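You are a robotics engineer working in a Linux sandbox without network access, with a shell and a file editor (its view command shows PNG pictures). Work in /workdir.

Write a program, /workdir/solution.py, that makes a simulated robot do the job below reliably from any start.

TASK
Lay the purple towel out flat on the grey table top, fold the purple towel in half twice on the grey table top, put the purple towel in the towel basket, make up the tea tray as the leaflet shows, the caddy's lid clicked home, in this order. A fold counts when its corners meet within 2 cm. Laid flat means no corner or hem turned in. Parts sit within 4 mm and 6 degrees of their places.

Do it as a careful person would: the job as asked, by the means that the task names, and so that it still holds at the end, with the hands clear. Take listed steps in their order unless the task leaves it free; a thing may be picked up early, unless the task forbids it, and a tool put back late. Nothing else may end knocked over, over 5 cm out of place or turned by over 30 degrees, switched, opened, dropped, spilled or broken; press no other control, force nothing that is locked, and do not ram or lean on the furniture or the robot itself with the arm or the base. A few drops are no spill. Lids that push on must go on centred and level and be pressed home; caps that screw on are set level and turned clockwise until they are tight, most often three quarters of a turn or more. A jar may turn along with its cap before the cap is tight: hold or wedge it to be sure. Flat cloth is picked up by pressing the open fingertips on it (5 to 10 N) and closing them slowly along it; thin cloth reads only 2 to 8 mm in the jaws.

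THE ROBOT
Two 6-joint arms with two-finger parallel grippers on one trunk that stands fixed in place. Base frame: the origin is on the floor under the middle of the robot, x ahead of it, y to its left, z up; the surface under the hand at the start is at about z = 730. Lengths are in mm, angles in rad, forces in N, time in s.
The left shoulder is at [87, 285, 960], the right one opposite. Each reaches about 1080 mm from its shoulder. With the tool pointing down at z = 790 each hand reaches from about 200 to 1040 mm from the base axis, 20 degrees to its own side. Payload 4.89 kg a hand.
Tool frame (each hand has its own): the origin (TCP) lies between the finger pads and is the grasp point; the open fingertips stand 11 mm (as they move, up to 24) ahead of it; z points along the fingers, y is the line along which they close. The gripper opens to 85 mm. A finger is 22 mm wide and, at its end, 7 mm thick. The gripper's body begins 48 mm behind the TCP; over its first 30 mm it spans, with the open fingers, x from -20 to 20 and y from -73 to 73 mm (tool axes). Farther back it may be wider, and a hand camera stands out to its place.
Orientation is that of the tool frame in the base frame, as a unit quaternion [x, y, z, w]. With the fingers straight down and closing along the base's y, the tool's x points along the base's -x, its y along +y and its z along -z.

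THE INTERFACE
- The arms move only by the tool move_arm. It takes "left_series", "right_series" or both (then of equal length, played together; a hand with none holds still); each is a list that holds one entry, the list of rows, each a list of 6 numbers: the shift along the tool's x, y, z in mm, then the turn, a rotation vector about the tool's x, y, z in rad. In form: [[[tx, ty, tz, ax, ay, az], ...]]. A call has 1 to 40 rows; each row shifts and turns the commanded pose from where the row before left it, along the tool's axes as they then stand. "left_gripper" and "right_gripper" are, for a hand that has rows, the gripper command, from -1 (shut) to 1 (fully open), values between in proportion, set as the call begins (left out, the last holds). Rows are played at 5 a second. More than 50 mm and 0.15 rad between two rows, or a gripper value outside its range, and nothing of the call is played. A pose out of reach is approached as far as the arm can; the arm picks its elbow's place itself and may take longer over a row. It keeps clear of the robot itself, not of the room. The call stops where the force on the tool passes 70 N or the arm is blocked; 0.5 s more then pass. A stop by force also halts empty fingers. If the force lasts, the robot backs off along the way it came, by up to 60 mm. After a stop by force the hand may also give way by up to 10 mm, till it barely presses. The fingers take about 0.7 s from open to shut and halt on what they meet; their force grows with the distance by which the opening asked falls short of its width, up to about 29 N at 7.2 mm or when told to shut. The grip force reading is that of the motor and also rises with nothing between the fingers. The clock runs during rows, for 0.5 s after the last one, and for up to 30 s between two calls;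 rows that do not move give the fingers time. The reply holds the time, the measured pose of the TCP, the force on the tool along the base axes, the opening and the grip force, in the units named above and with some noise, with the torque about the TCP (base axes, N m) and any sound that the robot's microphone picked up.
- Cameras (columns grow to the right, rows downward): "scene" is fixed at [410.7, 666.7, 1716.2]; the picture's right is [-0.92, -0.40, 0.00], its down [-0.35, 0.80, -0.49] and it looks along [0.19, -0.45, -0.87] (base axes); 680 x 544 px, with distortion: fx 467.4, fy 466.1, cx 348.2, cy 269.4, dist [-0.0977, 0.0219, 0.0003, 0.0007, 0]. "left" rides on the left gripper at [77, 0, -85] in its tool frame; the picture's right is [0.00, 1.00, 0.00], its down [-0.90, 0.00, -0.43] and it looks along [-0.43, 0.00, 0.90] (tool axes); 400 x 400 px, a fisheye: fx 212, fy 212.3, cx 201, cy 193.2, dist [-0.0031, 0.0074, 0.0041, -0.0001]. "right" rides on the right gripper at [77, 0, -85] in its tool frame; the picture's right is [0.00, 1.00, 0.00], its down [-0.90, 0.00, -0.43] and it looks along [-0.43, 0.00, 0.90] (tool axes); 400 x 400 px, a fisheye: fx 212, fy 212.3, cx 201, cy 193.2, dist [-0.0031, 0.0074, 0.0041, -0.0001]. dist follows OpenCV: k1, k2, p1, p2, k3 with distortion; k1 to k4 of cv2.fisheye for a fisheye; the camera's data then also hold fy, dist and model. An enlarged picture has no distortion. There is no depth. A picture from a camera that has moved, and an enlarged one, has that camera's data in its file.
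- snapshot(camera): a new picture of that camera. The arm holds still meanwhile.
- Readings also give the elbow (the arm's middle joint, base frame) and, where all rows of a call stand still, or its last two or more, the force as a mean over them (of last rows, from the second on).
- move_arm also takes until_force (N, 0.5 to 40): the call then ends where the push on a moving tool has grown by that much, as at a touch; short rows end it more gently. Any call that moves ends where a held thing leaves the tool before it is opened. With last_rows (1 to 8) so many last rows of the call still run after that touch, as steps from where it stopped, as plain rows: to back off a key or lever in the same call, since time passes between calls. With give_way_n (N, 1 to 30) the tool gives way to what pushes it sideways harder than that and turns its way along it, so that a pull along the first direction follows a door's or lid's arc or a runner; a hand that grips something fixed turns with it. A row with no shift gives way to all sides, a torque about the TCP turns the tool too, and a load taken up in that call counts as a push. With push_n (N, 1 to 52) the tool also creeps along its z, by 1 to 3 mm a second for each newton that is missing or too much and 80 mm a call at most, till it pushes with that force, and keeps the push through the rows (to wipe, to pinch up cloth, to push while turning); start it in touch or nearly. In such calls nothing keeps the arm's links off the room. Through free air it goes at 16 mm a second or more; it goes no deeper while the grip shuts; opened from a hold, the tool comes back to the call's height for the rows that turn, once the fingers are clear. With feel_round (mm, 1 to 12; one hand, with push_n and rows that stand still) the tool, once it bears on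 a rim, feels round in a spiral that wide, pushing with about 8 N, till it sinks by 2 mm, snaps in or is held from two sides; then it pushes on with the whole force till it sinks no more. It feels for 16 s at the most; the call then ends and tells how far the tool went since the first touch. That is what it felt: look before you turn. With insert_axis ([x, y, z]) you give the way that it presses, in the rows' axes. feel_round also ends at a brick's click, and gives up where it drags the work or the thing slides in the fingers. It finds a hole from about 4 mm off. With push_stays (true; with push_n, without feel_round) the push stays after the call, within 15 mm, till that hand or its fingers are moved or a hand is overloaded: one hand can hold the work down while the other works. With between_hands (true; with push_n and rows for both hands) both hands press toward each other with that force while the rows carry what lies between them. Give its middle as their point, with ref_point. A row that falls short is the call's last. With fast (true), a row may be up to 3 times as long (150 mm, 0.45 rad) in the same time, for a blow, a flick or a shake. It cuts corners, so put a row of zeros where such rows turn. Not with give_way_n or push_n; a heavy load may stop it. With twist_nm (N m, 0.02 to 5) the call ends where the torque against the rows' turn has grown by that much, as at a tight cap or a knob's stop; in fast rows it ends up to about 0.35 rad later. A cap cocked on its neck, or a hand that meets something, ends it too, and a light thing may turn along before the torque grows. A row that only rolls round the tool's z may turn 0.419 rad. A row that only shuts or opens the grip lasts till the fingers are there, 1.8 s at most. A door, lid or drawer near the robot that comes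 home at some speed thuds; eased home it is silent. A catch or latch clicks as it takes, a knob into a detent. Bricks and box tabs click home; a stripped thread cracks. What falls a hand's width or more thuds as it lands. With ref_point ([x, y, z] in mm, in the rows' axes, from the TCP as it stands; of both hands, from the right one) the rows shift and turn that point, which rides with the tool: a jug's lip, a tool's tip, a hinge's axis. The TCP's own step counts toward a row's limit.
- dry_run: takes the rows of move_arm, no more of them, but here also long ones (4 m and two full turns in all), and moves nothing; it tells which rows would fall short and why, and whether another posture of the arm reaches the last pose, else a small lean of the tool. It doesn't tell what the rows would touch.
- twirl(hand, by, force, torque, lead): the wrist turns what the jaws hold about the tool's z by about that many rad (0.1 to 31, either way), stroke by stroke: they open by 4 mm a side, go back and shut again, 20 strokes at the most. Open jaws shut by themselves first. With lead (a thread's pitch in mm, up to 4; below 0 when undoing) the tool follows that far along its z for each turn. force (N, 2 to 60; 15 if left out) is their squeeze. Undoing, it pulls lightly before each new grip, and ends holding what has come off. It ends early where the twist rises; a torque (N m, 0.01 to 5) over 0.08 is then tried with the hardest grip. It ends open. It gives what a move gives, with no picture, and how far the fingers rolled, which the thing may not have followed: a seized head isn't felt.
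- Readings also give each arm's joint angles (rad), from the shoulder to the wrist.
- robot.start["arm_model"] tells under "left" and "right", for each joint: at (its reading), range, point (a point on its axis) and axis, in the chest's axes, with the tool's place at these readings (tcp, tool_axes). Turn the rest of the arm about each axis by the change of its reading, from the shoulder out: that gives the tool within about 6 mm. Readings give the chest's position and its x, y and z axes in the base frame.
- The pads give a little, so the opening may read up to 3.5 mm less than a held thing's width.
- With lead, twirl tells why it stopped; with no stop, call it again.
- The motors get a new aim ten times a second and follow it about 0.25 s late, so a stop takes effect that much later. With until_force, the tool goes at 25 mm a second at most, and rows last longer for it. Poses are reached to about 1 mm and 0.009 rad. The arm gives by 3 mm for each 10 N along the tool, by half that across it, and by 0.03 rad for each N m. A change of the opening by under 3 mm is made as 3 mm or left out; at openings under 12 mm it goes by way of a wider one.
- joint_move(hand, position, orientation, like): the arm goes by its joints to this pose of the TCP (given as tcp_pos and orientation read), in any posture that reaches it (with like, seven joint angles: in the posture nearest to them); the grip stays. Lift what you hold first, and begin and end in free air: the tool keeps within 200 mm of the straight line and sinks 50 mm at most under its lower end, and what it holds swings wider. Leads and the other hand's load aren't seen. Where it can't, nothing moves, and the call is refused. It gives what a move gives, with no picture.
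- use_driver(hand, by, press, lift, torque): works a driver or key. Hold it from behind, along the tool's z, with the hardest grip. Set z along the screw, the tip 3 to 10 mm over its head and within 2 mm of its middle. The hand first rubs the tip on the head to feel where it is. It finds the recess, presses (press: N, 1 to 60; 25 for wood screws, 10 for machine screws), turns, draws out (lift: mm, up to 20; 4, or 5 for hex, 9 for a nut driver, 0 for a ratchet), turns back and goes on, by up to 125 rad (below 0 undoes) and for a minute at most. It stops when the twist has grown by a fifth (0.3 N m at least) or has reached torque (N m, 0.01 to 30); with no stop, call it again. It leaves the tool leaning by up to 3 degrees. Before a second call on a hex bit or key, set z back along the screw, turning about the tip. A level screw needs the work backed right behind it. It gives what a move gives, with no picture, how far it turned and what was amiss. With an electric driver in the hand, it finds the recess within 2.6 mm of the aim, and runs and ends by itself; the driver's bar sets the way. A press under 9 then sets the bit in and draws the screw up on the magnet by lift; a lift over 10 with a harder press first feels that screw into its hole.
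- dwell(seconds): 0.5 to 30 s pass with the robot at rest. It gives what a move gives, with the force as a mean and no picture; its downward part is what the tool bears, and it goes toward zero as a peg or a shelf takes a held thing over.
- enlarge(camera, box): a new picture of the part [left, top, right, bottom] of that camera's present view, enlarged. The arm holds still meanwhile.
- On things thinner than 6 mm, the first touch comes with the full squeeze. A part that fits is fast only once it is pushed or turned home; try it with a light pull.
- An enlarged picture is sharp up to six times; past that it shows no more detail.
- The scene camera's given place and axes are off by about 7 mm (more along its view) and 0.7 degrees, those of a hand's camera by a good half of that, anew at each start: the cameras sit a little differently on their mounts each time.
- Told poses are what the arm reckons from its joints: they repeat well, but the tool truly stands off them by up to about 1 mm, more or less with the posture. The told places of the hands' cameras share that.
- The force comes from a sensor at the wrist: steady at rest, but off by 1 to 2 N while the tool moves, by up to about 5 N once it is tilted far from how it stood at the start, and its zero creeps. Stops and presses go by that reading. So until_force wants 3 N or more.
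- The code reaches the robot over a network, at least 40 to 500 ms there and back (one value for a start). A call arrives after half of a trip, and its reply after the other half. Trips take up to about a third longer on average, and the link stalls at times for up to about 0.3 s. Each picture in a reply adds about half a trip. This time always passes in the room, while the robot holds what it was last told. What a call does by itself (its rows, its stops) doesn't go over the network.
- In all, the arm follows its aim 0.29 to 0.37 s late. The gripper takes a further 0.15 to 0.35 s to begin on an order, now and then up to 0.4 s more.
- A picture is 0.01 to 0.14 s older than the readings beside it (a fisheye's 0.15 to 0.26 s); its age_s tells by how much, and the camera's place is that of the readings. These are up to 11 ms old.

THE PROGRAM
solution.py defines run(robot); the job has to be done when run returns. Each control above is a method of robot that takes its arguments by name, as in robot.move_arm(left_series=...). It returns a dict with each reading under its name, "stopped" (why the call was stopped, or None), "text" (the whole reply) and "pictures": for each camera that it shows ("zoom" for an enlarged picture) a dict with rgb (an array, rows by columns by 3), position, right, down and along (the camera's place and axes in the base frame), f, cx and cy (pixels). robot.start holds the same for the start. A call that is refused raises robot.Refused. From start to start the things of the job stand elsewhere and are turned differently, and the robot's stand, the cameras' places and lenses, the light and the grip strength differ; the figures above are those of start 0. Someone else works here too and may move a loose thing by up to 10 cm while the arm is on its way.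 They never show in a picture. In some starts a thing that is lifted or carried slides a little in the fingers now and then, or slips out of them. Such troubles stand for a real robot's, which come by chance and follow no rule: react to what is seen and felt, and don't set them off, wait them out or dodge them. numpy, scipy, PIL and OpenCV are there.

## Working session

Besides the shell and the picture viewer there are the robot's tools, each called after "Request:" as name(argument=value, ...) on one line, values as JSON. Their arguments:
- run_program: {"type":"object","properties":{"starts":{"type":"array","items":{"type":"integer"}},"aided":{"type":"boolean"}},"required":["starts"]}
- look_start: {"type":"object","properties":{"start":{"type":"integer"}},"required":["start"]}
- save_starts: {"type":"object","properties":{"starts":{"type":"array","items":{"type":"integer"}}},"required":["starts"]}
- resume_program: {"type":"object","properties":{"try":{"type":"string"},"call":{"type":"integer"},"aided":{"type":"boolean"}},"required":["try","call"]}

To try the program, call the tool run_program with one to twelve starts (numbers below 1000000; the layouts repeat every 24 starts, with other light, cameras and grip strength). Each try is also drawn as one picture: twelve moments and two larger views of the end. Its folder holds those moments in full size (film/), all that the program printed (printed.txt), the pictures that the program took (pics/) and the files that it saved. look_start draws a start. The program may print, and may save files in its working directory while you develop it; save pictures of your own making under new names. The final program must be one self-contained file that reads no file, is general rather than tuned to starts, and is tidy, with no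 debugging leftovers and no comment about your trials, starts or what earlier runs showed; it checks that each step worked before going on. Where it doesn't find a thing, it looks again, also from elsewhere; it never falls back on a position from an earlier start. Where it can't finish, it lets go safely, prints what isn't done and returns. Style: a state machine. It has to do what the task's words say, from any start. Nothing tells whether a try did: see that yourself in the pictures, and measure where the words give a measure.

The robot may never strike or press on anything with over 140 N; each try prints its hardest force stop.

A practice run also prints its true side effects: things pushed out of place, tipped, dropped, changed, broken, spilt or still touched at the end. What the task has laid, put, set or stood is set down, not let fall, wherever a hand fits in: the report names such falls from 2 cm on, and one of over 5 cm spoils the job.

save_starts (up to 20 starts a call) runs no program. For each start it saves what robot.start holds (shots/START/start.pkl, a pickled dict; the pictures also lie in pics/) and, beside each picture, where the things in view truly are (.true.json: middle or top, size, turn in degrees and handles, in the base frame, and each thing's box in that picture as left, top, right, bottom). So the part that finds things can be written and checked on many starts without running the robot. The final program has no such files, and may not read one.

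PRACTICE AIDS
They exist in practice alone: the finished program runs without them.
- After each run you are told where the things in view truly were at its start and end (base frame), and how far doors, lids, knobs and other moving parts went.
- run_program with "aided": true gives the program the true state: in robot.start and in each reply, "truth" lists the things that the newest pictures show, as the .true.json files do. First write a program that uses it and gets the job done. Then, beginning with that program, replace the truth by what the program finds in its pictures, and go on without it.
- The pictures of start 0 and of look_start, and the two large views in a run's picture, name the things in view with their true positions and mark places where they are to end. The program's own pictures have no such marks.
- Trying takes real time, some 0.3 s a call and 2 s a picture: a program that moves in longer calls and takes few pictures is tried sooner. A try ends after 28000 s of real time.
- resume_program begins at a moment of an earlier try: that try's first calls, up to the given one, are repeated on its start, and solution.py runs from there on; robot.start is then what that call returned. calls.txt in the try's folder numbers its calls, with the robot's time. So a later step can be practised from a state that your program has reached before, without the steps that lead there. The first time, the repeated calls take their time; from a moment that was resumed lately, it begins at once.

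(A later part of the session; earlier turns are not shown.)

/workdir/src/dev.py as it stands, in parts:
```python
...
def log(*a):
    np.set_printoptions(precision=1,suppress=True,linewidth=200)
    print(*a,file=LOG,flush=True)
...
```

View /workdir/tmp/a.png

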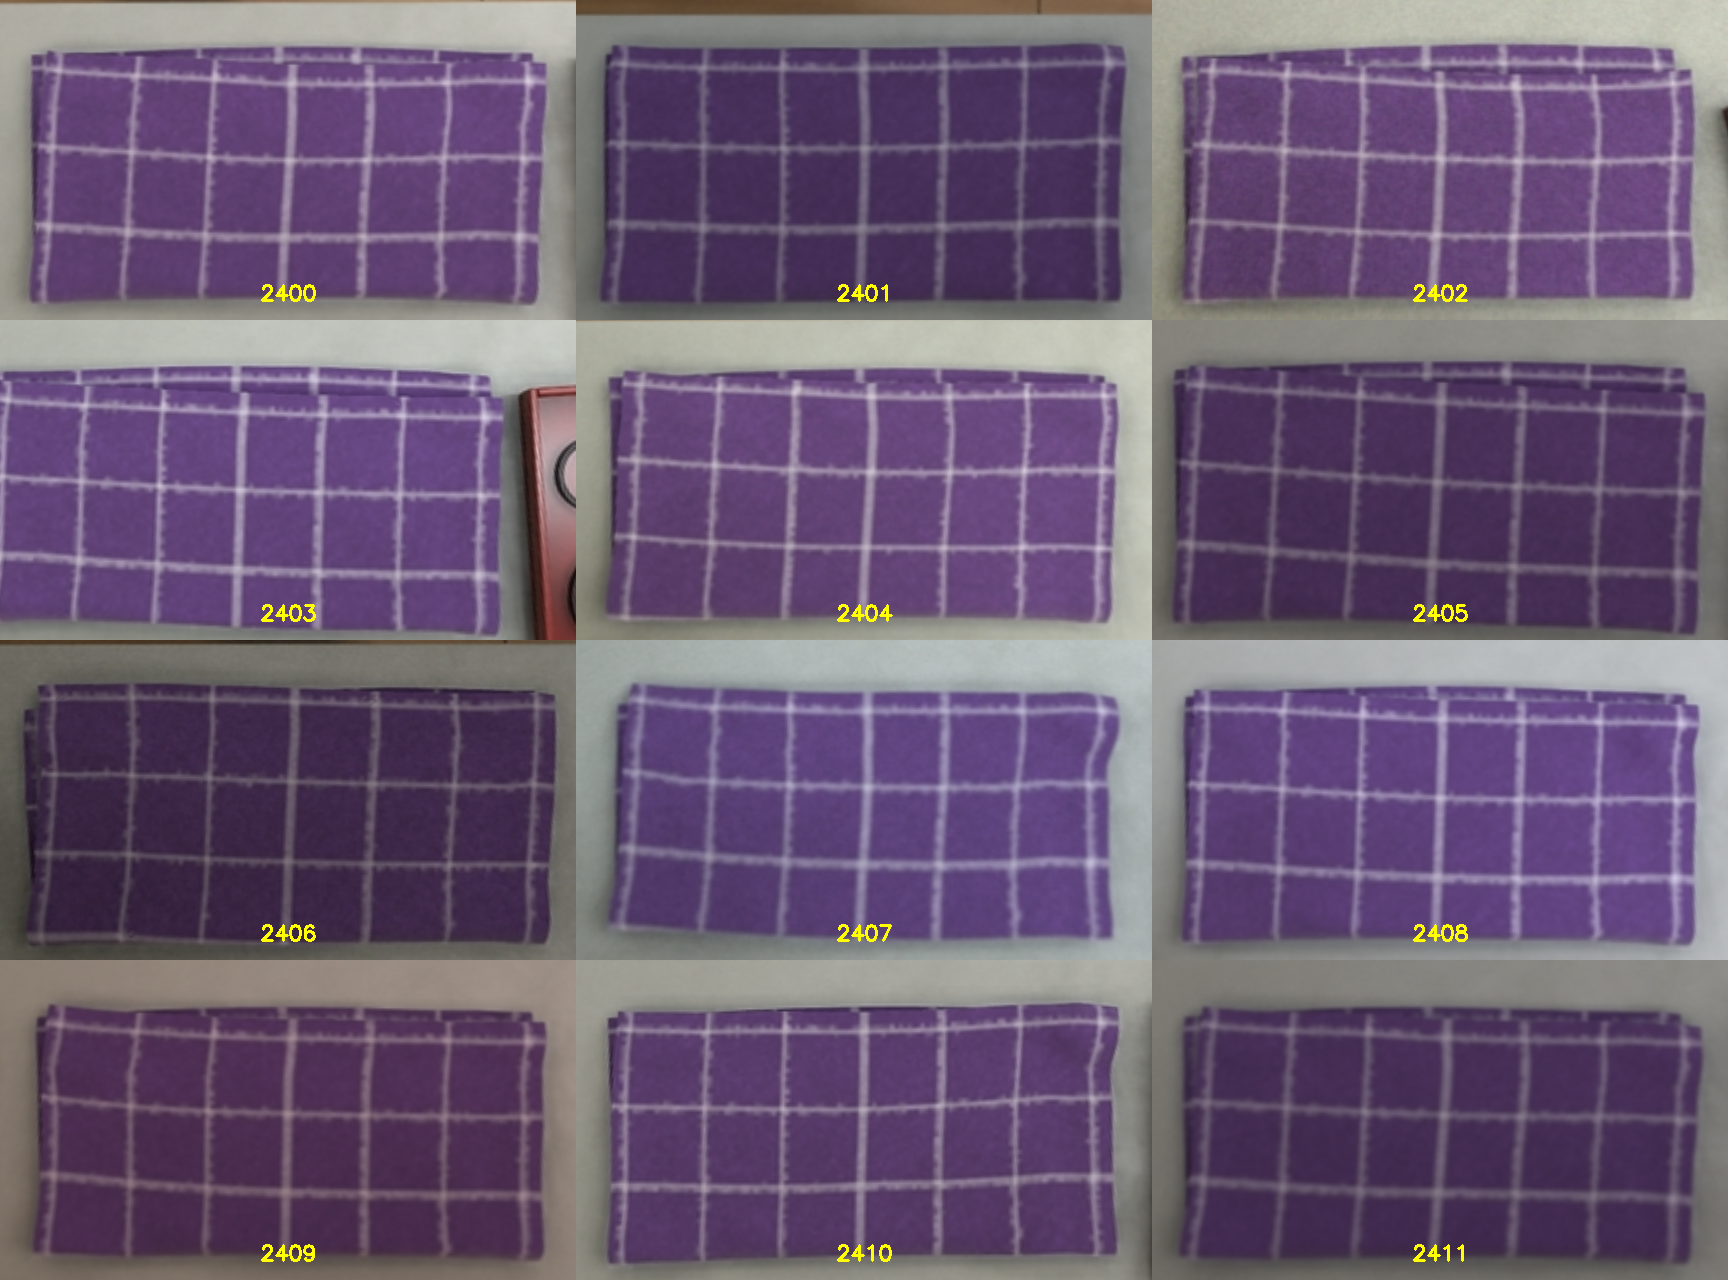

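```bash
cd /workdir && cat > tmp/reg3.py <<'EOF'
import re,glob,numpy as np,ast
R=[]
for run in ('069','070','071','072'):
  for f in sorted(glob.glob(f'/workdir/runs/{run}_*/log.txt')):
    true=None
    for l in open(f):
        m=re.match(r'\s+\* tidy\? 0 (\[\[.*?\]\])',l)
        if m: v0=np.array(ast.literal_eval(m[1]))
        m=re.match(r'\s+\* tidy\? 1 (\[\[.*?\]\]) \[(.*?)\]',l)
        if m: v1=np.array(ast.literal_eval(m[1])); sides=np.array(m[2].split(),float)
        m=re.match(r'TOWEL folds 0 ok spread \d+ (\[\[.*?\]\])',l)
        if m: true=np.array(ast.literal_eval(m[1]))[:,:2]; v1=None
        m=re.match(r'TOWEL folds 1 (\w+) spread \d+ (\[\[.*?\]\])',l)
        if m and true is not None and v1 is not None:
            k=np.array(ast.literal_eval(m[2]))[:,:2]; c=true-true.mean(0)
            o=[(c@s).argmax() for s in ((-1,1),(-1,-1),(1,-1),(1,1))]
            for h,far,near in (('l',3,0),('r',2,1)):
                e=k[o[far]]-k[o[near]]
                R.append((int(e[0]),int(e[1]),h,float(v0[near,0]-v1[near,0]),float(sides[3 if h=='l' else 1]),m[1],int(k[o[near],0]-true[o[near],0])))
            true=None
for r in sorted(R):
    if r[0]<-5 or r[0]>9: print(r)
EOF
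python3 tmp/reg3.py
```

```text
(-44, 16, 'r', 35.0, 173.9, 'BAD', 6)
(-35, 14, 'r', 25.0, 170.1, 'BAD', 7)
(-25, 12, 'r', 15.0, 163.8, 'ok', 6)
(-25, 14, 'r', 14.0, 163.7, 'ok', 7)
(-19, 9, 'l', -1.0, 162.3, 'BAD', 20)
(-19, 13, 'r', 12.0, 160.9, 'ok', 4)
(-17, 11, 'r', 7.0, 156.4, 'ok', 7)
(-16, 9, 'l', 0.0, 159.5, 'BAD', 17)
(-16, 11, 'r', 2.0, 155.7, 'ok', 12)
(-16, 14, 'r', 6.0, 158.2, 'ok', 8)
(-15, 15, 'r', 8.0, 159.3, 'ok', 5)
(-14, 12, 'r', 8.0, 155.4, 'ok', 3)
(-13, 10, 'r', 8.0, 156.5, 'ok', 2)
(-13, 14, 'r', 8.0, 160.2, 'ok', 5)
(-12, -2, 'l', -20.0, 147.2, 'BAD', 24)
(-12, 9, 'r', 7.0, 159.0, 'ok', 4)
(-12, 10, 'r', 7.0, 156.1, 'ok', 4)
(-12, 14, 'r', 2.0, 157.0, 'ok', 8)
(-11, 3, 'l', 5.0, 157.4, 'ok', 5)
(-11, 8, 'r', 7.0, 156.8, 'ok', 1)
(-11, 11, 'r', 4.0, 158.2, 'ok', 5)
(-11, 12, 'r', 4.0, 157.7, 'ok', 8)
(-11, 16, 'r', 2.0, 156.2, 'ok', 8)
(-10, 6, 'l', 10.0, 158.0, 'ok', -1)
(-10, 8, 'r', 1.0, 156.5, 'ok', 4)
(-10, 9, 'r', 8.0, 157.6, 'ok', 1)
(-10, 10, 'r', 2.0, 155.0, 'ok', 7)
(-10, 13, 'r', -2.0, 154.7, 'ok', 10)
(-10, 15, 'r', -3.0, 150.1, 'ok', 10)
(-9, 2, 'l', 7.0, 156.0, 'ok', 0)
(-9, 6, 'l', 1.0, 156.1, 'BAD', 5)
(-9, 11, 'r', 3.0, 157.5, 'ok', 5)
(-8, 1, 'l', -2.0, 154.8, 'ok', 10)
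(-8, 2, 'l', 5.0, 156.0, 'ok', 3)
(-8, 7, 'r', 7.0, 158.9, 'ok', 2)
(-8, 14, 'r', 5.0, 159.2, 'ok', 4)
(-7, 2, 'l', 8.0, 159.1, 'BAD', 0)
(-7, 4, 'r', 2.0, 157.7, 'ok', 3)
(-7, 6, 'r', -1.0, 157.5, 'ok', 6)
(-7, 12, 'r', 1.0, 157.6, 'ok', 4)
(-7, 12, 'r', 6.0, 156.0, 'ok', 0)
(-6, 7, 'r', 3.0, 159.0, 'ok', 2)
(11, 5, 'l', -4.0, 157.5, 'ok', 1)
(11, 5, 'l', -4.0, 158.9, 'ok', 1)
(11, 9, 'l', -6.0, 156.2, 'ok', 1)
(11, 11, 'l', -8.0, 155.1, 'ok', 3)
(12, 4, 'l', -3.0, 159.1, 'ok', 2)
(12, 12, 'l', -7.0, 158.2, 'BAD', 3)
(12, 12, 'r', -1.0, 159.0, 'ok', -1)
(13, 3, 'l', -11.0, 156.1, 'ok', 8)
(13, 8, 'l', 1.0, 160.5, 'ok', -3)
(14, 5, 'l', -7.0, 159.1, 'ok', 3)
(15, 7, 'l', -7.0, 161.9, 'ok', 4)
(16, 7, 'r', -2.0, 160.6, 'ok', 1)
(16, 10, 'l', -5.0, 163.5, 'ok', 2)
(22, 0, 'l', -29.0, 132.1, 'BAD', 18)
(23, 4, 'l', -16.0, 139.5, 'BAD', 10)
(53, 5, 'r', 5.0, 129.5, 'BAD', -8)
(54, 5, 'l', -4.0, 147.1, 'ok', 2)
(69, 9, 'r', -3.0, 150.0, 'ok', 3)
(74, 0, 'r', 11.0, 142.8, 'BAD', -15)
(81, 7, 'r', 8.0, 141.4, 'BAD', -7)
(82, 40, 'r', -1.0, 144.0, 'BAD', 0)
(85, 34, 'r', -5.0, 147.0, 'BAD', 3)
(90, 36, 'r', 9.0, 145.5, 'BAD', -10)
(90, 42, 'r', 8.0, 145.1, 'BAD', -8)
```

```bash
cd /workdir; ls; cat final.py; cat mk.sh; cat tmp/ed.py; wc -l src/*
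```

```text
bak
exp
final.py
mk.sh
pics
res.sh
runs
shots
solution.py
src
start0
tmp
"""build the hook-free solution from src"""
import ast,glob,re,sys
files=sorted(glob.glob('/workdir/src/[a-z]*_*.py'),key=lambda f:f.split('/')[-1].split('_')[0])
s=''.join(open(f).read().rstrip('\n')+'\n\n\n' for f in files).rstrip('\n')+'\n'
HOOKS={'NOTE','KEEP','KEEP_PART','KEEP_FAIL','STATE','FLIP_SLIP'}
drop=set()
for n in ast.walk(ast.parse(s)):
    if isinstance(n,ast.Expr) and isinstance(n.value,ast.Call) and getattr(n.value.func,'id','') in HOOKS \
       or isinstance(n,ast.If) and 'JUDGED' in ast.unparse(n.test):
        drop|=set(range(n.lineno,n.end_lineno+1))
s=''.join(l for i,l in enumerate(s.splitlines(True),1) if i not in drop)
s=re.sub(r'TUNE\("\w+", ([-\d.]+)\)',r'\1',s)
s=s.replace('    def run(self, state="survey"):\n','    def run(self):\n        state = "survey"\n')
assert not re.search(r'NOTE|KEEP|STATE|TRACE|JUDGED|FLIP_SLIP|TUNE|truth',s)
open(sys.argv[1] if sys.argv[1:] else '/workdir/solution.py','w').write(s)
#!/bin/bash
# dev build: core modules + dev + experiment
cd /workdir; cat $(ls src/[a-z]*_*.py | LC_ALL=C sort -t_ -k1,1) src/dev.py "$@" > solution.py; python3 -c "import solution"
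def sub(f,a,b):
    f='/workdir/src/'+f; s=open(f).read(); assert s.count(a)==1,(f,a,s.count(a)); open(f,'w').write(s.replace(a,b))
def between(f,a,b,new):
    f='/workdir/src/'+f; s=open(f).read(); assert s.count(a)==1,(f,a,s.count(a)); i=s.index(a); j=s.index(b,i); open(f,'w').write(s[:i]+new+s[j:])
   218 src/a2_view.py
   224 src/a3_things.py
    94 src/a4_world.py
   152 src/a_geometry.py
   224 src/b_rig.py
   213 src/c_survey.py
   195 src/d_plan.py
   130 src/dev.py
   280 src/e_parts.py
   538 src/f_towel.py
   232 src/g_job.py
  2500 total
```

```bash
cd /workdir; cat src/f_towel.py
```

```text
# --------------------------------------------------------------------- towel

@dataclass
class Tip:
    """A point that stands out of the towel's outline, and how much of a hem runs up to it from both sides."""

    point: np.ndarray
    outward: np.ndarray
    sharpness: float
    hemmed: float

    def is_corner(self):
        return bool(self.hemmed > 0.65 and self.sharpness > 0.3)


def hem_marks(view, outline):
    """For each point of the outline, whether the white line that follows the towel's hems lies just inside."""
    tangents = np.roll(outline, -5, 0) - np.roll(outline, 5, 0)
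    inward = turned(tangents, 90) * np.sign(cv2.contourArea(outline.astype(np.float32), True))
    inward /= np.linalg.norm(inward, axis=1, keepdims=True) + 1e-9
    points = outline[:, None] + inward[:, None] * np.arange(1, 19)[:, None]
    light = cv2.blur(view.sample(view.tones[..., 1], at_height(points, TABLE_Z + 5)), (1, 3))
    return (light[:, 4:-5] - np.maximum(light[:, :-9], light[:, 9:])).max(1) > 0.08


def heap_tips(view, outline):
    """The outline's points that stand out most."""
    low = outline.min(0) - 70
    mask = np.zeros((outline.max(0) - low + 70).astype(int)[::-1], np.float32)
    cv2.fillPoly(mask, [np.round(outline - low).astype(np.int32)], 1.0)

    def cloth_round(radius):
        offsets = ring(0, radius, 0, 150)[:, :2]
        x, y = np.moveaxis(np.round(outline[:, None] + offsets - low).astype(int), -1, 0)
        return mask[y, x], offsets

    near, offsets = cloth_round(30)
    sharpness = 1 - near.mean(1) - cloth_round(65)[0].mean(1)
    marks, tips = hem_marks(view, outline), []
    for index in np.argsort(-sharpness):
        if sharpness[index] > 0.1 and all(distance(outline[index], tip.point) > 45 for tip in tips):
            hemmed = min(marks.take(index + way * np.arange(10, 40), mode="wrap").mean() for way in (1, -1))
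            tips.append(Tip(outline[index], -unit(near[index] @ offsets), sharpness[index], hemmed))
    return tips[:6]


def rectangle_corners(outline, slack):
    """The corners of a four-sided outline, from near left round by near right; None if one is missing."""
    centre, _, angle = cv2.minAreaRect(outline.astype(np.float32))
    angle = wrap(angle, 90)
    corners = []
    for signs in np.array([(-1, 1), (-1, -1), (1, -1), (1, 1)]):
        points = turned(outline - centre, -angle) * signs
        inward = points[points.sum(1).argmax()] - points
        hems = [points[(np.abs(inward[:, axis]) < slack) & (np.abs(inward[:, 1 - axis] - 22) < 14), axis]
                for axis in (0, 1)]
        if min(map(len, hems)) < 10:
            return None
        corners.append(centre + turned([np.median(hem) for hem in hems] * signs, angle))
    return np.array(corners)


def face(view, corners, z, size):
    """The lightness inside a rectangle, as a picture of a size."""
    u, v = np.meshgrid(*[np.linspace(0.06, 0.94, count) for count in size])
    points = np.stack([(1 - u) * (1 - v), u * (1 - v), u * v, (1 - u) * v], -1) @ corners
    return cv2.GaussianBlur(view.sample(view.tones[..., 1], at_height(points, TABLE_Z + z)), (0, 0), 1.3)


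def disorder(view, corners, z):
    """How much of the pattern inside a rectangle runs askew, in its worst quarter."""
    along, across = np.gradient(face(view, corners, z, (96, 96)))
    tensor = cv2.GaussianBlur(np.dstack([along * across, along ** 2 + across ** 2]), (0, 0), 2)
    tensor[..., 0] = 2 * np.abs(tensor[..., 0])
    quarters = cv2.resize(tensor, (2, 2), interpolation=cv2.INTER_AREA)
    return float((quarters[..., 0] / quarters[..., 1]).max())


def seam(view, corners, z):
    """How dark a line runs through the once folded towel, as under a hem that is turned back."""
    plain = cv2.morphologyEx(face(view, corners, z, (280, 134)), cv2.MORPH_OPEN, np.ones((11, 11)))
    return float(np.percentile(cv2.morphologyEx(plain, cv2.MORPH_BLACKHAT, np.ones((15, 15)))[14:-14, 6:-6], 98))


def side_lengths(corners):
    """The lengths of the near, right, far and left side."""
    return np.linalg.norm(corners - np.roll(corners, -1, 0), axis=1)


def corner_axes(corners):
    """The directions away from the robot and to the left, along a rectangle's sides."""
    left = unit(corners[0] - corners[1] + corners[3] - corners[2]
                + turned(corners[3] - corners[0] + corners[2] - corners[1], 90))
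    return turned(left, -90), left


class Towel:
    """Spreads, folds and stows the towel."""

    NEAR_HEM = 34.0
    HANDS_APART = 248.0
    PAD_BEARING = 10.0
    # By the number of folds: the height of the edges, and the limits of the width, the depth and the disorder.
    FORMS = [(5, (302, 332), (302, 332), 0.32), (10, (300, 338), (145, 164), 0.32), (14, (145, 180), (145, 174), 0.36)]

    def __init__(self, rig, world):
        self.rig, self.world = rig, world
        self.zone = self.view = None
        self.holders = []
        self.folds = 0
        self.spreads = 0
        self.by_hem = False
        self.pinches = []
        self.inset = 26.0
        self.near_corners = self.loose_corner = None

    def middle(self):
        return (self.world.towel.min(0) + self.world.towel.max(0)) / 2

    def look(self, centre):
        """Take the towel's outline from a picture that shows all of it."""
        rig, world = self.rig, self.world
        for radius, height in ((225, 430), (260, 490), (260, 490)):
            view = rig.look(rig.nearer(centre), centre, radius, height)
            outline, whole = towel_outline(view, centre, TABLE_Z + self.FORMS[self.folds][0], world.tray)
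            if outline is None:
                break
            world.towel = outline
            if whole:
                KEEP(view, outline)
                self.view = view
                return
            centre = self.middle()
        raise Trouble("the towel is not where it was")

    def corners(self):
        return rectangle_corners(self.world.towel, 22 if self.folds else 12)

    def tidy(self, corners):
        """Whether the towel lies as it should after its folds, with nothing turned in."""
        outline = self.world.towel
        z, widths, depths, most_disorder = self.FORMS[self.folds]
        sides = side_lengths(corners)
        NOTE("tidy?", self.folds, corners.round().tolist(), sides, depth_inside(outline, corners),
             area(outline) / area(corners), disorder(self.view, corners, z))
        if self.in_basket():
            widths = depths = (140, 186)
        return (all(low < length < high for length, (low, high) in zip(sides, (widths, depths) * 2))
                and depth_inside(outline, corners).min() > -13 - 3 * self.folds
                and area(outline) > 0.94 * area(corners)
                and disorder(self.view, corners, z) < most_disorder
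                and (self.folds != 1 or seam(self.view, corners, z) < 0.12))

    def overhang(self):
        """How far the towel stands out over the basket's rim."""
        basket = self.world.basket
        return box_gap(self.world.towel, basket, basket[3], BASKET_HALF).max()

    def in_basket(self):
        return self.overhang() < 15

    def approach(self, poses, width, start, push):
        """Come down on the cloth with open fingers until they press on it."""
        rig = self.rig
        rig.travel({side: shifted(pose, UP * 70) for side, pose in poses.items()}, grip=width)
        rig.move({side: [shifted(pose, UP * start)] for side, pose in poses.items()}, speed=120)
        rig.grip(poses, width, wait=3 + int(start / 3), push_n=push)
        self.holders = sorted({*self.holders, *poses})

    def pinch_hems(self, hems, width, inset, thickness, push=8):
        """Pinch all layers at (point, outward, yaw): the outer finger slides on the table, the inner stays on top."""
        rig = self.rig

        def pose(side, opening):
            point, outward, yaw = hems[side]
            middle = point - outward * (inset - max(opening, 8) / 2)
            for tilt in np.linspace(np.arcsin(min(max(0.35, thickness / 23), thickness / (opening + 7))), 0, 20):
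                tip = at_height(middle, TABLE_Z + (opening / 2 + 7) * np.sin(tilt))
                tilted = tip_pose(tip, opening, wrap(yaw), 0, -np.degrees(tilt) * (heading(yaw + 90) @ outward))
                if rig.arms[side].reaches(tilted):
                    break
            return tilted

        self.approach({side: pose(side, width) for side in hems}, width, 4, push)
        widths = width * np.array([1, 0.66, 0.38, 0] if width < 50 else [1, 0.72, 0.5, 0.3, 0])
        for before, after in zip(widths, widths[1:]):
            steps = {side: (pose(side, after) - pose(side, before)) * [1, 1, 0, 1, 1, 1] for side in hems}
            self.brush({side: [rig.pose(side) + step] for side, step in steps.items()}, grip=after, wait=1,
                       speed=1.7 * max(2, *(np.linalg.norm(step[:2]) for step in steps.values())), push_n=push)
        self.tighten(hems, push)

    def pinch_upper_hem(self, side, point, away, height):
        """Pinch the upper of two layers alone, with level fingers that close at a height over the lower one."""
        rig, yaw = self.rig, bearing(away) - 90 * SIGN[side]
        inner = at_height(point + away * 34, TABLE_Z + height)
        poses = [(opening, tip_pose(inner - at_height(away, 0.0) * max(opening, 8) / 2, opening, yaw))
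                 for opening in (42, 28, 16, 0)]
        start = poses[0][1]
        rig.travel({side: shifted(start, UP * 40)}, grip=42)
        rig.go(side, start, speed=100, wait=2)
        for opening, pose in poses[1:]:
            self.brush({side: [pose]}, grip=opening, wait=1, speed=11)
        NOTE("upper hem", side, height, rig.width(side), rig.squeeze(side))
        if 2.5 < rig.width(side) < 7.2:
            self.holders = sorted({*self.holders, side})
        else:
            self.brush({side: [start, shifted(start, UP * 40)]}, grip=42, speed=40)

    def take_upper_layer(self, corners):
        """Take a poor first fold by its upper corners. One that overshoots lies lower, on the table."""
        away, left = corner_axes(corners)
        self.rig.rest("right")
        for side, corner, lower in zip(SIDES, corners, self.near_corners):
            point, yaw = corner - left * SIGN[side] * 28, bearing(away) - 90 * SIGN[side]
            overshoot = (lower - corner) @ away
            for height in (6, 4) if overshoot > 10 else (8.5, 6.5) if overshoot > 0 else (8.5,):
                if side not in self.holders and self.can_pinch(side, point + away * 14, yaw):
                    self.pinch_upper_hem(side, point, away, height)

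    def tighten(self, sides, push):
        """Soft cloth can halt the fingers before they squeeze; easing them and shutting again cures that."""
        for _ in range(2):
            weak = [side for side in sides if self.rig.squeeze(side) < 8]
            if weak:
                self.rig.grip(weak, 3.4, wait=5, push_n=push)
                self.rig.grip(weak, 0, wait=2, push_n=push)
                NOTE("tightened", [(self.rig.width(side), self.rig.squeeze(side)) for side in weak])

    def check_hold(self):
        if any(self.rig.width(side) < 1.5 for side in self.holders):
            raise Slip("the towel is not between the fingers")

    def brush(self, paths, **options):
        """Move open fingers on or off the cloth, which can feel to the hand like a slip."""
        try:
            self.rig.move(paths, **options)
        except Slip:
            self.rig.move(paths, **options)

    def lift_off(self, paths, **options):
        self.holders = []
        self.brush(paths, speed=120, **options)

    def let_go(self, rise=80, opening=30):
        """Open the fingers and draw them up out of the cloth, along their faces."""
        rig = self.rig
        poses = {side: rig.pose(side) for side in self.holders}
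        rig.grip(poses, max(opening, *map(rig.width, poses)))
        clear = {side: shifted(pose, -40 * tool_axes([*pose[:4], 0, pose[5]])[:, 2]) for side, pose in poses.items()}
        self.lift_off({side: [clear[side], with_height(clear[side], pose[2] + rise)] for side, pose in poses.items()})

    def lay_down(self):
        """After trouble, put a towel that is still held on the folding place."""
        rig = self.rig
        self.holders = [side for side in self.holders if rig.width(side) > 1.5]
        if not self.holders:
            return
        if max(rig.pose(side)[2] for side in self.holders) > 900:
            rig.rest(*set(SIDES) - set(self.holders))
            self.lay_out((self.HANDS_APART - 30) * (len(self.holders) - 1))
        else:
            rig.move({side: [with_height(rig.pose(side), min(rig.pose(side)[2], TABLE_Z + 70))]
                      for side in self.holders}, speed=100)
            self.let_go()

    def can_pinch(self, side, point, yaw):
        pose = tip_pose(at_height(point, TABLE_Z + 6), 46, wrap(yaw))
        return (self.rig.arms[side].reaches(pose) and abs(pose[3]) < 175 and point[0] > self.world.front + 12
                and self.world.clearance(self.world.discs(without="towel"), pose, 46) > 3)

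    def side_by_side(self, left, right):
        """Whether the hands can work at two points at once, each clear of the other's forearm."""
        bases = [self.rig.arms[side].base for side in SIDES]
        return (unit(left[:2] - right[:2])[1] > -0.35
                and min(segment_gap(right, bases[0], left), segment_gap(left, bases[1], right)) > 140)

    def uses(self, side, point):
        return sum(hand == side and distance(point, used) < 25 for hand, used in self.pinches)

    def hem_grips(self, tips):
        """Where both hands can pinch a hem that lies free from corner to corner, if there is one."""
        outline, choices = self.world.towel, []
        for a, b in permutations([tip.point for tip in tips if tip.is_corner()], 2):
            across = unit(a - b)
            outward = turned(across, 90) * np.sign((a - outline.mean(0)) @ turned(across, 90))
            aims = {side: corner - across * SIGN[side] * 20 + outward * 5 for side, corner in zip(SIDES, (a, b))}
            hems = {side: (min(outline, key=lambda point: distance(point, aim)),
                           outward, bearing(across) - 90 - 90 * SIGN[side]) for side, aim in aims.items()}
            if (290 < distance(a, b) < 328 and np.abs(depth_inside(outline, np.linspace(a, b, 12))).max() < 30
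                    and self.side_by_side(a, b)
                    and all(self.can_pinch(side, point - outward * 14, yaw) for side, (point, _, yaw) in hems.items())):
                choices.append((across[1] - 0.3 * outward[0], hems))
        return max(choices, key=lambda choice: choice[0], default=(0, None))[1]

    def options(self, tips, side, inset):
        """The tips that a hand can pinch, each with its pose and its merit, which wanes with every use."""
        for tip in tips:
            point, yaw = tip.point - tip.outward * inset, wrap(bearing(tip.outward) - 90 * SIGN[side])
            if self.can_pinch(side, point, yaw):
                yield (tip, tip_pose(at_height(point, TABLE_Z + 6), 46, yaw),
                       tip.sharpness + 0.3 * tip.hemmed * bool(self.spreads) - 0.2 * self.uses(side, point))

    def pair_grips(self, tips):
        """Poses for both hands on the tips that most likely are neighbouring corners, if there are such."""
        pairs = []
        for (a, left, left_merit), (b, right, right_merit) in product(*(self.options(tips, side, self.inset)
                                                                        for side in SIDES)):
            across = unit(left[:2] - right[:2])
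            # Unless the bulk lies on the robot's side of the pair, laying it out turns the held hem over.
            overturns = (self.world.towel.mean(0) - right[:2]) @ turned(across, 90) < -25
            if self.spreads:
                likely = self.side_by_side(left, right) and distance(a.point, b.point) < 385
            else:
                likely = left[1] - right[1] > 130 and distance(left, right) < TOWEL_SIDE - 15
            merit = left_merit + right_merit + distance(left, right) / 1500 + 0.4 * (across[1] - overturns)
            if likely and merit > 0.6:
                pairs.append((merit, {"left": left, "right": right}))
        return max(pairs, key=lambda pair: pair[0], default=(0, None))[1]

    def single_grip(self, tips, inset):
        """A pose for one hand on the likeliest corner. Laid out by that, the towel shows the next corner."""
        best = self.loose_corner if self.folds == 2 else (0, self.middle()[1])
        singles = [(merit + 0.4 * tip.is_corner() - distance(tip.point, best) / 1500 - abs(pose[3]) / 2000,
                    {side: pose}) for side in SIDES for tip, pose, merit in self.options(tips, side, inset)]
        if not singles:
            raise Trouble("no corner of the towel can be reached")
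        return max(singles, key=lambda single: single[0])[1]

    def lead(self, stations, apart, **options):
        """Lead the holding hands side by side through stations (x, y, z, how far they turn toward each other)."""
        return self.rig.move({side: [np.array([x, y + SIGN[side] * apart / 2, z, -SIGN[side] * splay, 0, 0])
                                     for x, y, z, splay in stations] for side in self.holders}, **options)

    def pinch_tips(self, grips):
        """Gather the cloth between upright fingers at the poses."""
        rig = self.rig
        poses = list(grips.values())
        # Hands that are far apart close in on each other, so as not to stretch the cloth between them.
        give = unit(at_height(poses[-1] - poses[0], 0.0)) * 0.35 * (distance(poses[0], poses[-1]) > 255)
        self.approach(grips, 46, 16, 7)
        for before, after in ((46, 25), (25, 12), (12, 0)):
            self.brush({side: [shifted(rig.pose(side), sign * give * (before - after))]
                        for side, sign in zip(grips, (1, -1))}, speed=12, grip=after, wait=2, push_n=7)
        self.tighten(grips, 7)

    def holds_firmly(self):
        """Try the hold with a short lift; a poor hold is let go again."""
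        rig = self.rig
        low = {side: [shifted(rig.pose(side), UP * 3)] for side in self.holders}
        self.brush({side: [shifted(rig.pose(side), UP * 40)] for side in low}, speed=80, wait=2)
        NOTE("pinched", [(rig.width(side), rig.squeeze(side)) for side in low])
        if all(rig.width(side) > (2.5 if rig.squeeze(side) > 20 else 3.3) and rig.squeeze(side) > 7 for side in low):
            return True
        rig.move(low, speed=80)
        self.let_go()
        return False

    def spread(self):
        """Lift the towel by a free hem, two corners or one, and lay it out. Gives where it lies then."""
        rig, tips = self.rig, heap_tips(self.view, self.world.towel)
        doubled = self.folds or self.by_hem and area(self.world.towel) < 0.62 * TOWEL_SIDE ** 2
        hems = not doubled and self.hem_grips(tips)
        self.by_hem = False
        if self.folds == 1 and self.corners() is not None and side_lengths(self.corners())[0] > 280:
            self.take_upper_layer(self.corners())
        if self.holders:
            hems = len(self.holders) == 2
            rig.rest(*set(SIDES) - set(self.holders))
        elif hems:
            NOTE("hem grips", {side: (point, yaw) for side, (point, _, yaw) in hems.items()})
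            self.pinch_hems(hems, 40, 34, 4)
        else:
            # Farther in from the tip, the fingers take only the uppermost of several layers.
            grips = not doubled and self.pair_grips(tips) or self.single_grip(tips, 48 if doubled else self.inset)
            NOTE("grips", {side: pose[:4] for side, pose in grips.items()})
            self.pinches += grips.items()
            rig.rest(*set(SIDES) - set(grips))
            self.pinch_tips(grips)
        self.folds, self.inset = 0, 34.0
        if not self.holds_firmly():
            return self.middle()
        self.spreads, self.inset, self.by_hem = self.spreads + 1, 26.0, bool(hems)
        poses = [rig.pose(side) for side in self.holders]
        x, y = np.mean(poses, 0)[:2]
        above = (np.clip(x - 40, self.world.front + 80, 720), y, 1120 if len(poses) == 2 else 1230, 90 * self.by_hem)
        apart = min(distance(poses[0], poses[-1]) - 5 * self.by_hem, 272 if hems else self.HANDS_APART)
        self.lead([above], apart, speed=140)
        if len(poses) == 2 and not hems:
            taut = self.lead([above], self.HANDS_APART, until_force=5)
            apart = distance(rig.pose("left"), rig.pose("right")) - 10 * taut
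        self.check_hold()
        self.lay_out(apart)
        return self.zone

    def lay_out(self, apart):
        """Lay the hanging towel on the folding place. Two hands smooth it by drawing it over the table's edge."""
        front, y = self.world.front, self.zone[1]
        high = max(self.rig.pose(side)[2] for side in self.holders)
        if len(self.holders) == 2:
            far = front + self.NEAR_HEM + (280 if self.by_hem else 271)
            first, second, last = (90, 90, 90) if self.by_hem else (0, 22, 45)
            self.lead([(front - 40, y, high, first), (front - 40, y, 950, first)], apart, speed=200, wait=2)
            self.lead([(front + 62, y, 860, first), (front + 162, y, 800, second),
                       (far - 20 * self.by_hem, y, 775, last), (far, y, 761, last)], apart, speed=125)
        else:
            # A single corner is drawn slantwise across the place, turned otherwise each time.
            splay = (45, 90, 0, 135)[self.spreads % 4]
            self.lead([(front + 45, y + 125, high, splay)], 0, speed=200, wait=2)
            self.lead([(front + 45 + 250 * share, y + 125 - 255 * share, z, splay)
                       for share, z in ((0.15, 1090), (0.45, 900), (0.8, 795), (1, 775), (1, 761))], 0, speed=125)
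        self.smooth_corners()
        self.let_go()

    def smooth_corners(self):
        """Open the fingers so that the inner ones hold the cloth down and the outer ones stroke the corners flat."""
        rig = self.rig
        outward = {side: at_height(heading(rig.pose(side)[3] + 90 * SIGN[side]), 0.0) for side in self.holders}
        for before, after in ((6, 22), (22, 46)):
            rig.move({side: [shifted(rig.pose(side), outward[side] * (after - before) / 2)] for side in outward},
                     grip=after, wait=1, speed=(after - before) * 0.85)

    def flip(self, flips, rise, tilt, lift):
        """Lead the pinched hems over in an arc; if one slips, back again. Flips are (start, end, yaw, lean) by hand.

        The hands land with their fingers trailing, so that the hem between them falls forward.
        """
        rig = self.rig
        arcs = {side: [tip_pose(at_height(start + (end - start) * (1 - np.cos(angle)) / 2,
                                          TABLE_Z + 12 + rise * angle / np.pi + 100 * np.sin(angle)), 0, yaw, lean,
                                tilt * angle / np.pi * np.sign(heading(yaw + 90) @ (start - end)))
                       for angle in np.linspace(0, np.pi, 12)]
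                for side, (start, end, yaw, lean) in flips.items()}
        self.check_hold()
        try:
            FLIP_SLIP(self, arcs)
            rig.move({side: arc[1:] for side, arc in arcs.items()})
            self.check_hold()
        except Slip:
            reached = np.argmin([distance(pose, rig.pose("left")) for pose in arcs["left"]])
            rig.move({side: arc[reached::-1] for side, arc in arcs.items()})
            self.let_go(lift)
            raise
        self.folds += 1
        self.let_go(lift, 24)

    def fold_first(self, corners):
        """Both hands bring the far corners onto the near ones; they stop short by what unrolls from the fingers.

        The upper layer goes a little to the left, as it will be the inner one of the second fold.
        """
        away, left = corner_axes(corners)
        aside = TUNE("s1", 7) + corners.T @ [1, 1, -1, -1] @ left / 2
        hems, flips = {}, {}
        for side, far, near, short in (("left", 3, 0, TUNE("f1l", 42)), ("right", 2, 1, TUNE("f1r", 47))):
            hem, yaw = corners[far] - left * SIGN[side] * 20, bearing(away) - 90 * SIGN[side]
            goal = hem + away * ((corners[near] - hem) @ away + short) + left * aside
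            hems[side], flips[side] = (hem, away, yaw), (hem - away * 30, goal, yaw, 0)
        self.near_corners = corners[:2]
        self.pinch_hems(hems, 40, 34, 4)
        self.flip(flips, rise=9, tilt=35, lift=80)

    def fold_second(self, corners):
        """Both hands, one behind the other, bring the right end of the strip onto the left one."""
        away, left = corner_axes(corners)
        hems, flips = {}, {}
        for side, start, end, inward, lean in (("right", 1, 0, 25, 25), ("left", 2, 3, -22, 0)):
            hem, yaw = corners[start] + away * inward, bearing(away)
            goal = corners[end] + away * (inward + TUNE("x2", 8)) - left * TUNE("f2", 51)
            hems[side], flips[side] = (hem, -left, yaw), (hem + left * 32, goal, yaw, lean)
        self.rig.rest("left")
        self.pinch_hems({"right": hems["right"]}, 44, 36, 8)
        start, _, yaw, lean = flips["right"]
        self.rig.go("right", tip_pose(at_height(start, TABLE_Z + 12), 0, yaw, lean))
        self.pinch_hems({"left": hems["left"]}, 44, 36, 8)
        self.flip(flips, rise=18, tilt=30, lift=50)
        self.loose_corner = corners[0]
        # The right hand is under the left forearm and leaves sideways.
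        self.rig.move({"left": [shifted(self.rig.pose("left"), UP * 70)],
                       "right": [shifted(self.rig.pose("right"), (0, -220, 10))]})

    def open_corner(self, corners):
        """The folded towel's corner at which its four corners meet, and the direction from there to its middle."""
        corner = min(corners, key=lambda each: distance(each, self.loose_corner))
        return corner, unit(corners.mean(0) - corner)

    def turn_pad(self, corners):
        """Slide the folded towel round under open fingertips until its open corner points at the robot."""
        rig = self.rig
        corner, inward = self.open_corner(corners)
        turn, goal = wrap(self.PAD_BEARING - bearing(inward)), self.zone + [-10, -55]
        for side, half_turn in product(SIDES[::-1], (0, 180)):
            start = tip_pose(at_height(corners.mean(0), TABLE_Z + 5), 74, bearing(inward) + half_turn)
            way = np.linspace(start, [*goal, start[2], start[3] + turn, 0, 0], 4)
            if all(map(rig.arms[side].reaches, way)):
                break
        else:
            raise Trouble("the folded towel cannot be reached")
        rig.make_way(side, *way)
        rig.travel({side: shifted(start, UP * 35)}, grip=74)
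        rig.go(side, start, until_force=4)
        rig.go(side, *[with_height(pose, rig.pose(side)[2]) for pose in way[1:]], speed=50, push_n=6, wait=1)
        self.loose_corner = goal - heading(self.PAD_BEARING) * distance(corner, start)
        self.lift_off({side: [shifted(rig.pose(side), UP * 60)]}, grip=FULL_OPEN)
        return goal

    def landing(self):
        """The path on which the right hand lays the hanging towel along one of the basket's diagonals."""
        basket, arm = self.world.basket, self.rig.arms["right"]
        stations = ((150, 252), (150, 165), (118, 116), (76, 73), (38, 42), (0, 22))
        paths = []
        for direction in wrap(basket[3] + 45 + 90 * np.arange(4)):
            path = [tip_pose(at_height(basket[:2] + heading(direction) * (ahead - 58), TABLE_Z + height),
                             12, direction - 90, 0, 25) for ahead, height in stations]
            short = max(distance(pose, arm.within(pose)) for pose in path)
            if short < 60 and all(arm.reaches(arm.within(pose), 0) for pose in path):
                paths.append((3 * short + abs(direction - self.PAD_BEARING), path))
        if not paths:
            raise Trouble("the basket cannot be reached")
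        return min(paths, key=lambda path: path[0])[1]

    def stow(self, corners):
        """Lift the folded towel by its four corners and lay it into the basket."""
        rig, side, path = self.rig, "right", self.landing()
        corner, inward = self.open_corner(corners)
        rig.rest(OTHER[side])
        self.pinch_hems({side: (corner, -inward, bearing(inward) - 90)}, 76, 62, 12, 16)
        self.check_hold()
        rig.go(side, *[tip_pose(at_height(corner + inward * ahead, TABLE_Z + height), 12, bearing(inward) - 90, 0, roll)
                       for ahead, height, roll in ((65, 28, 30), (72, 68, 25), (90, 138, 25), (100, 248, 25))],
               speed=100, wait=3)
        self.check_hold()
        rig.go(side, path[0], speed=130, wait=3)
        self.check_hold()
        rig.go(side, *path[1:], speed=80, wait=1)
        self.loose_corner = rig.pose(side)[:2]
        rig.grip([side], 30)
        clear = backed_off(rig.pose(side), 55)
        self.lift_off({side: [clear, shifted(clear, UP * 60)]})
```

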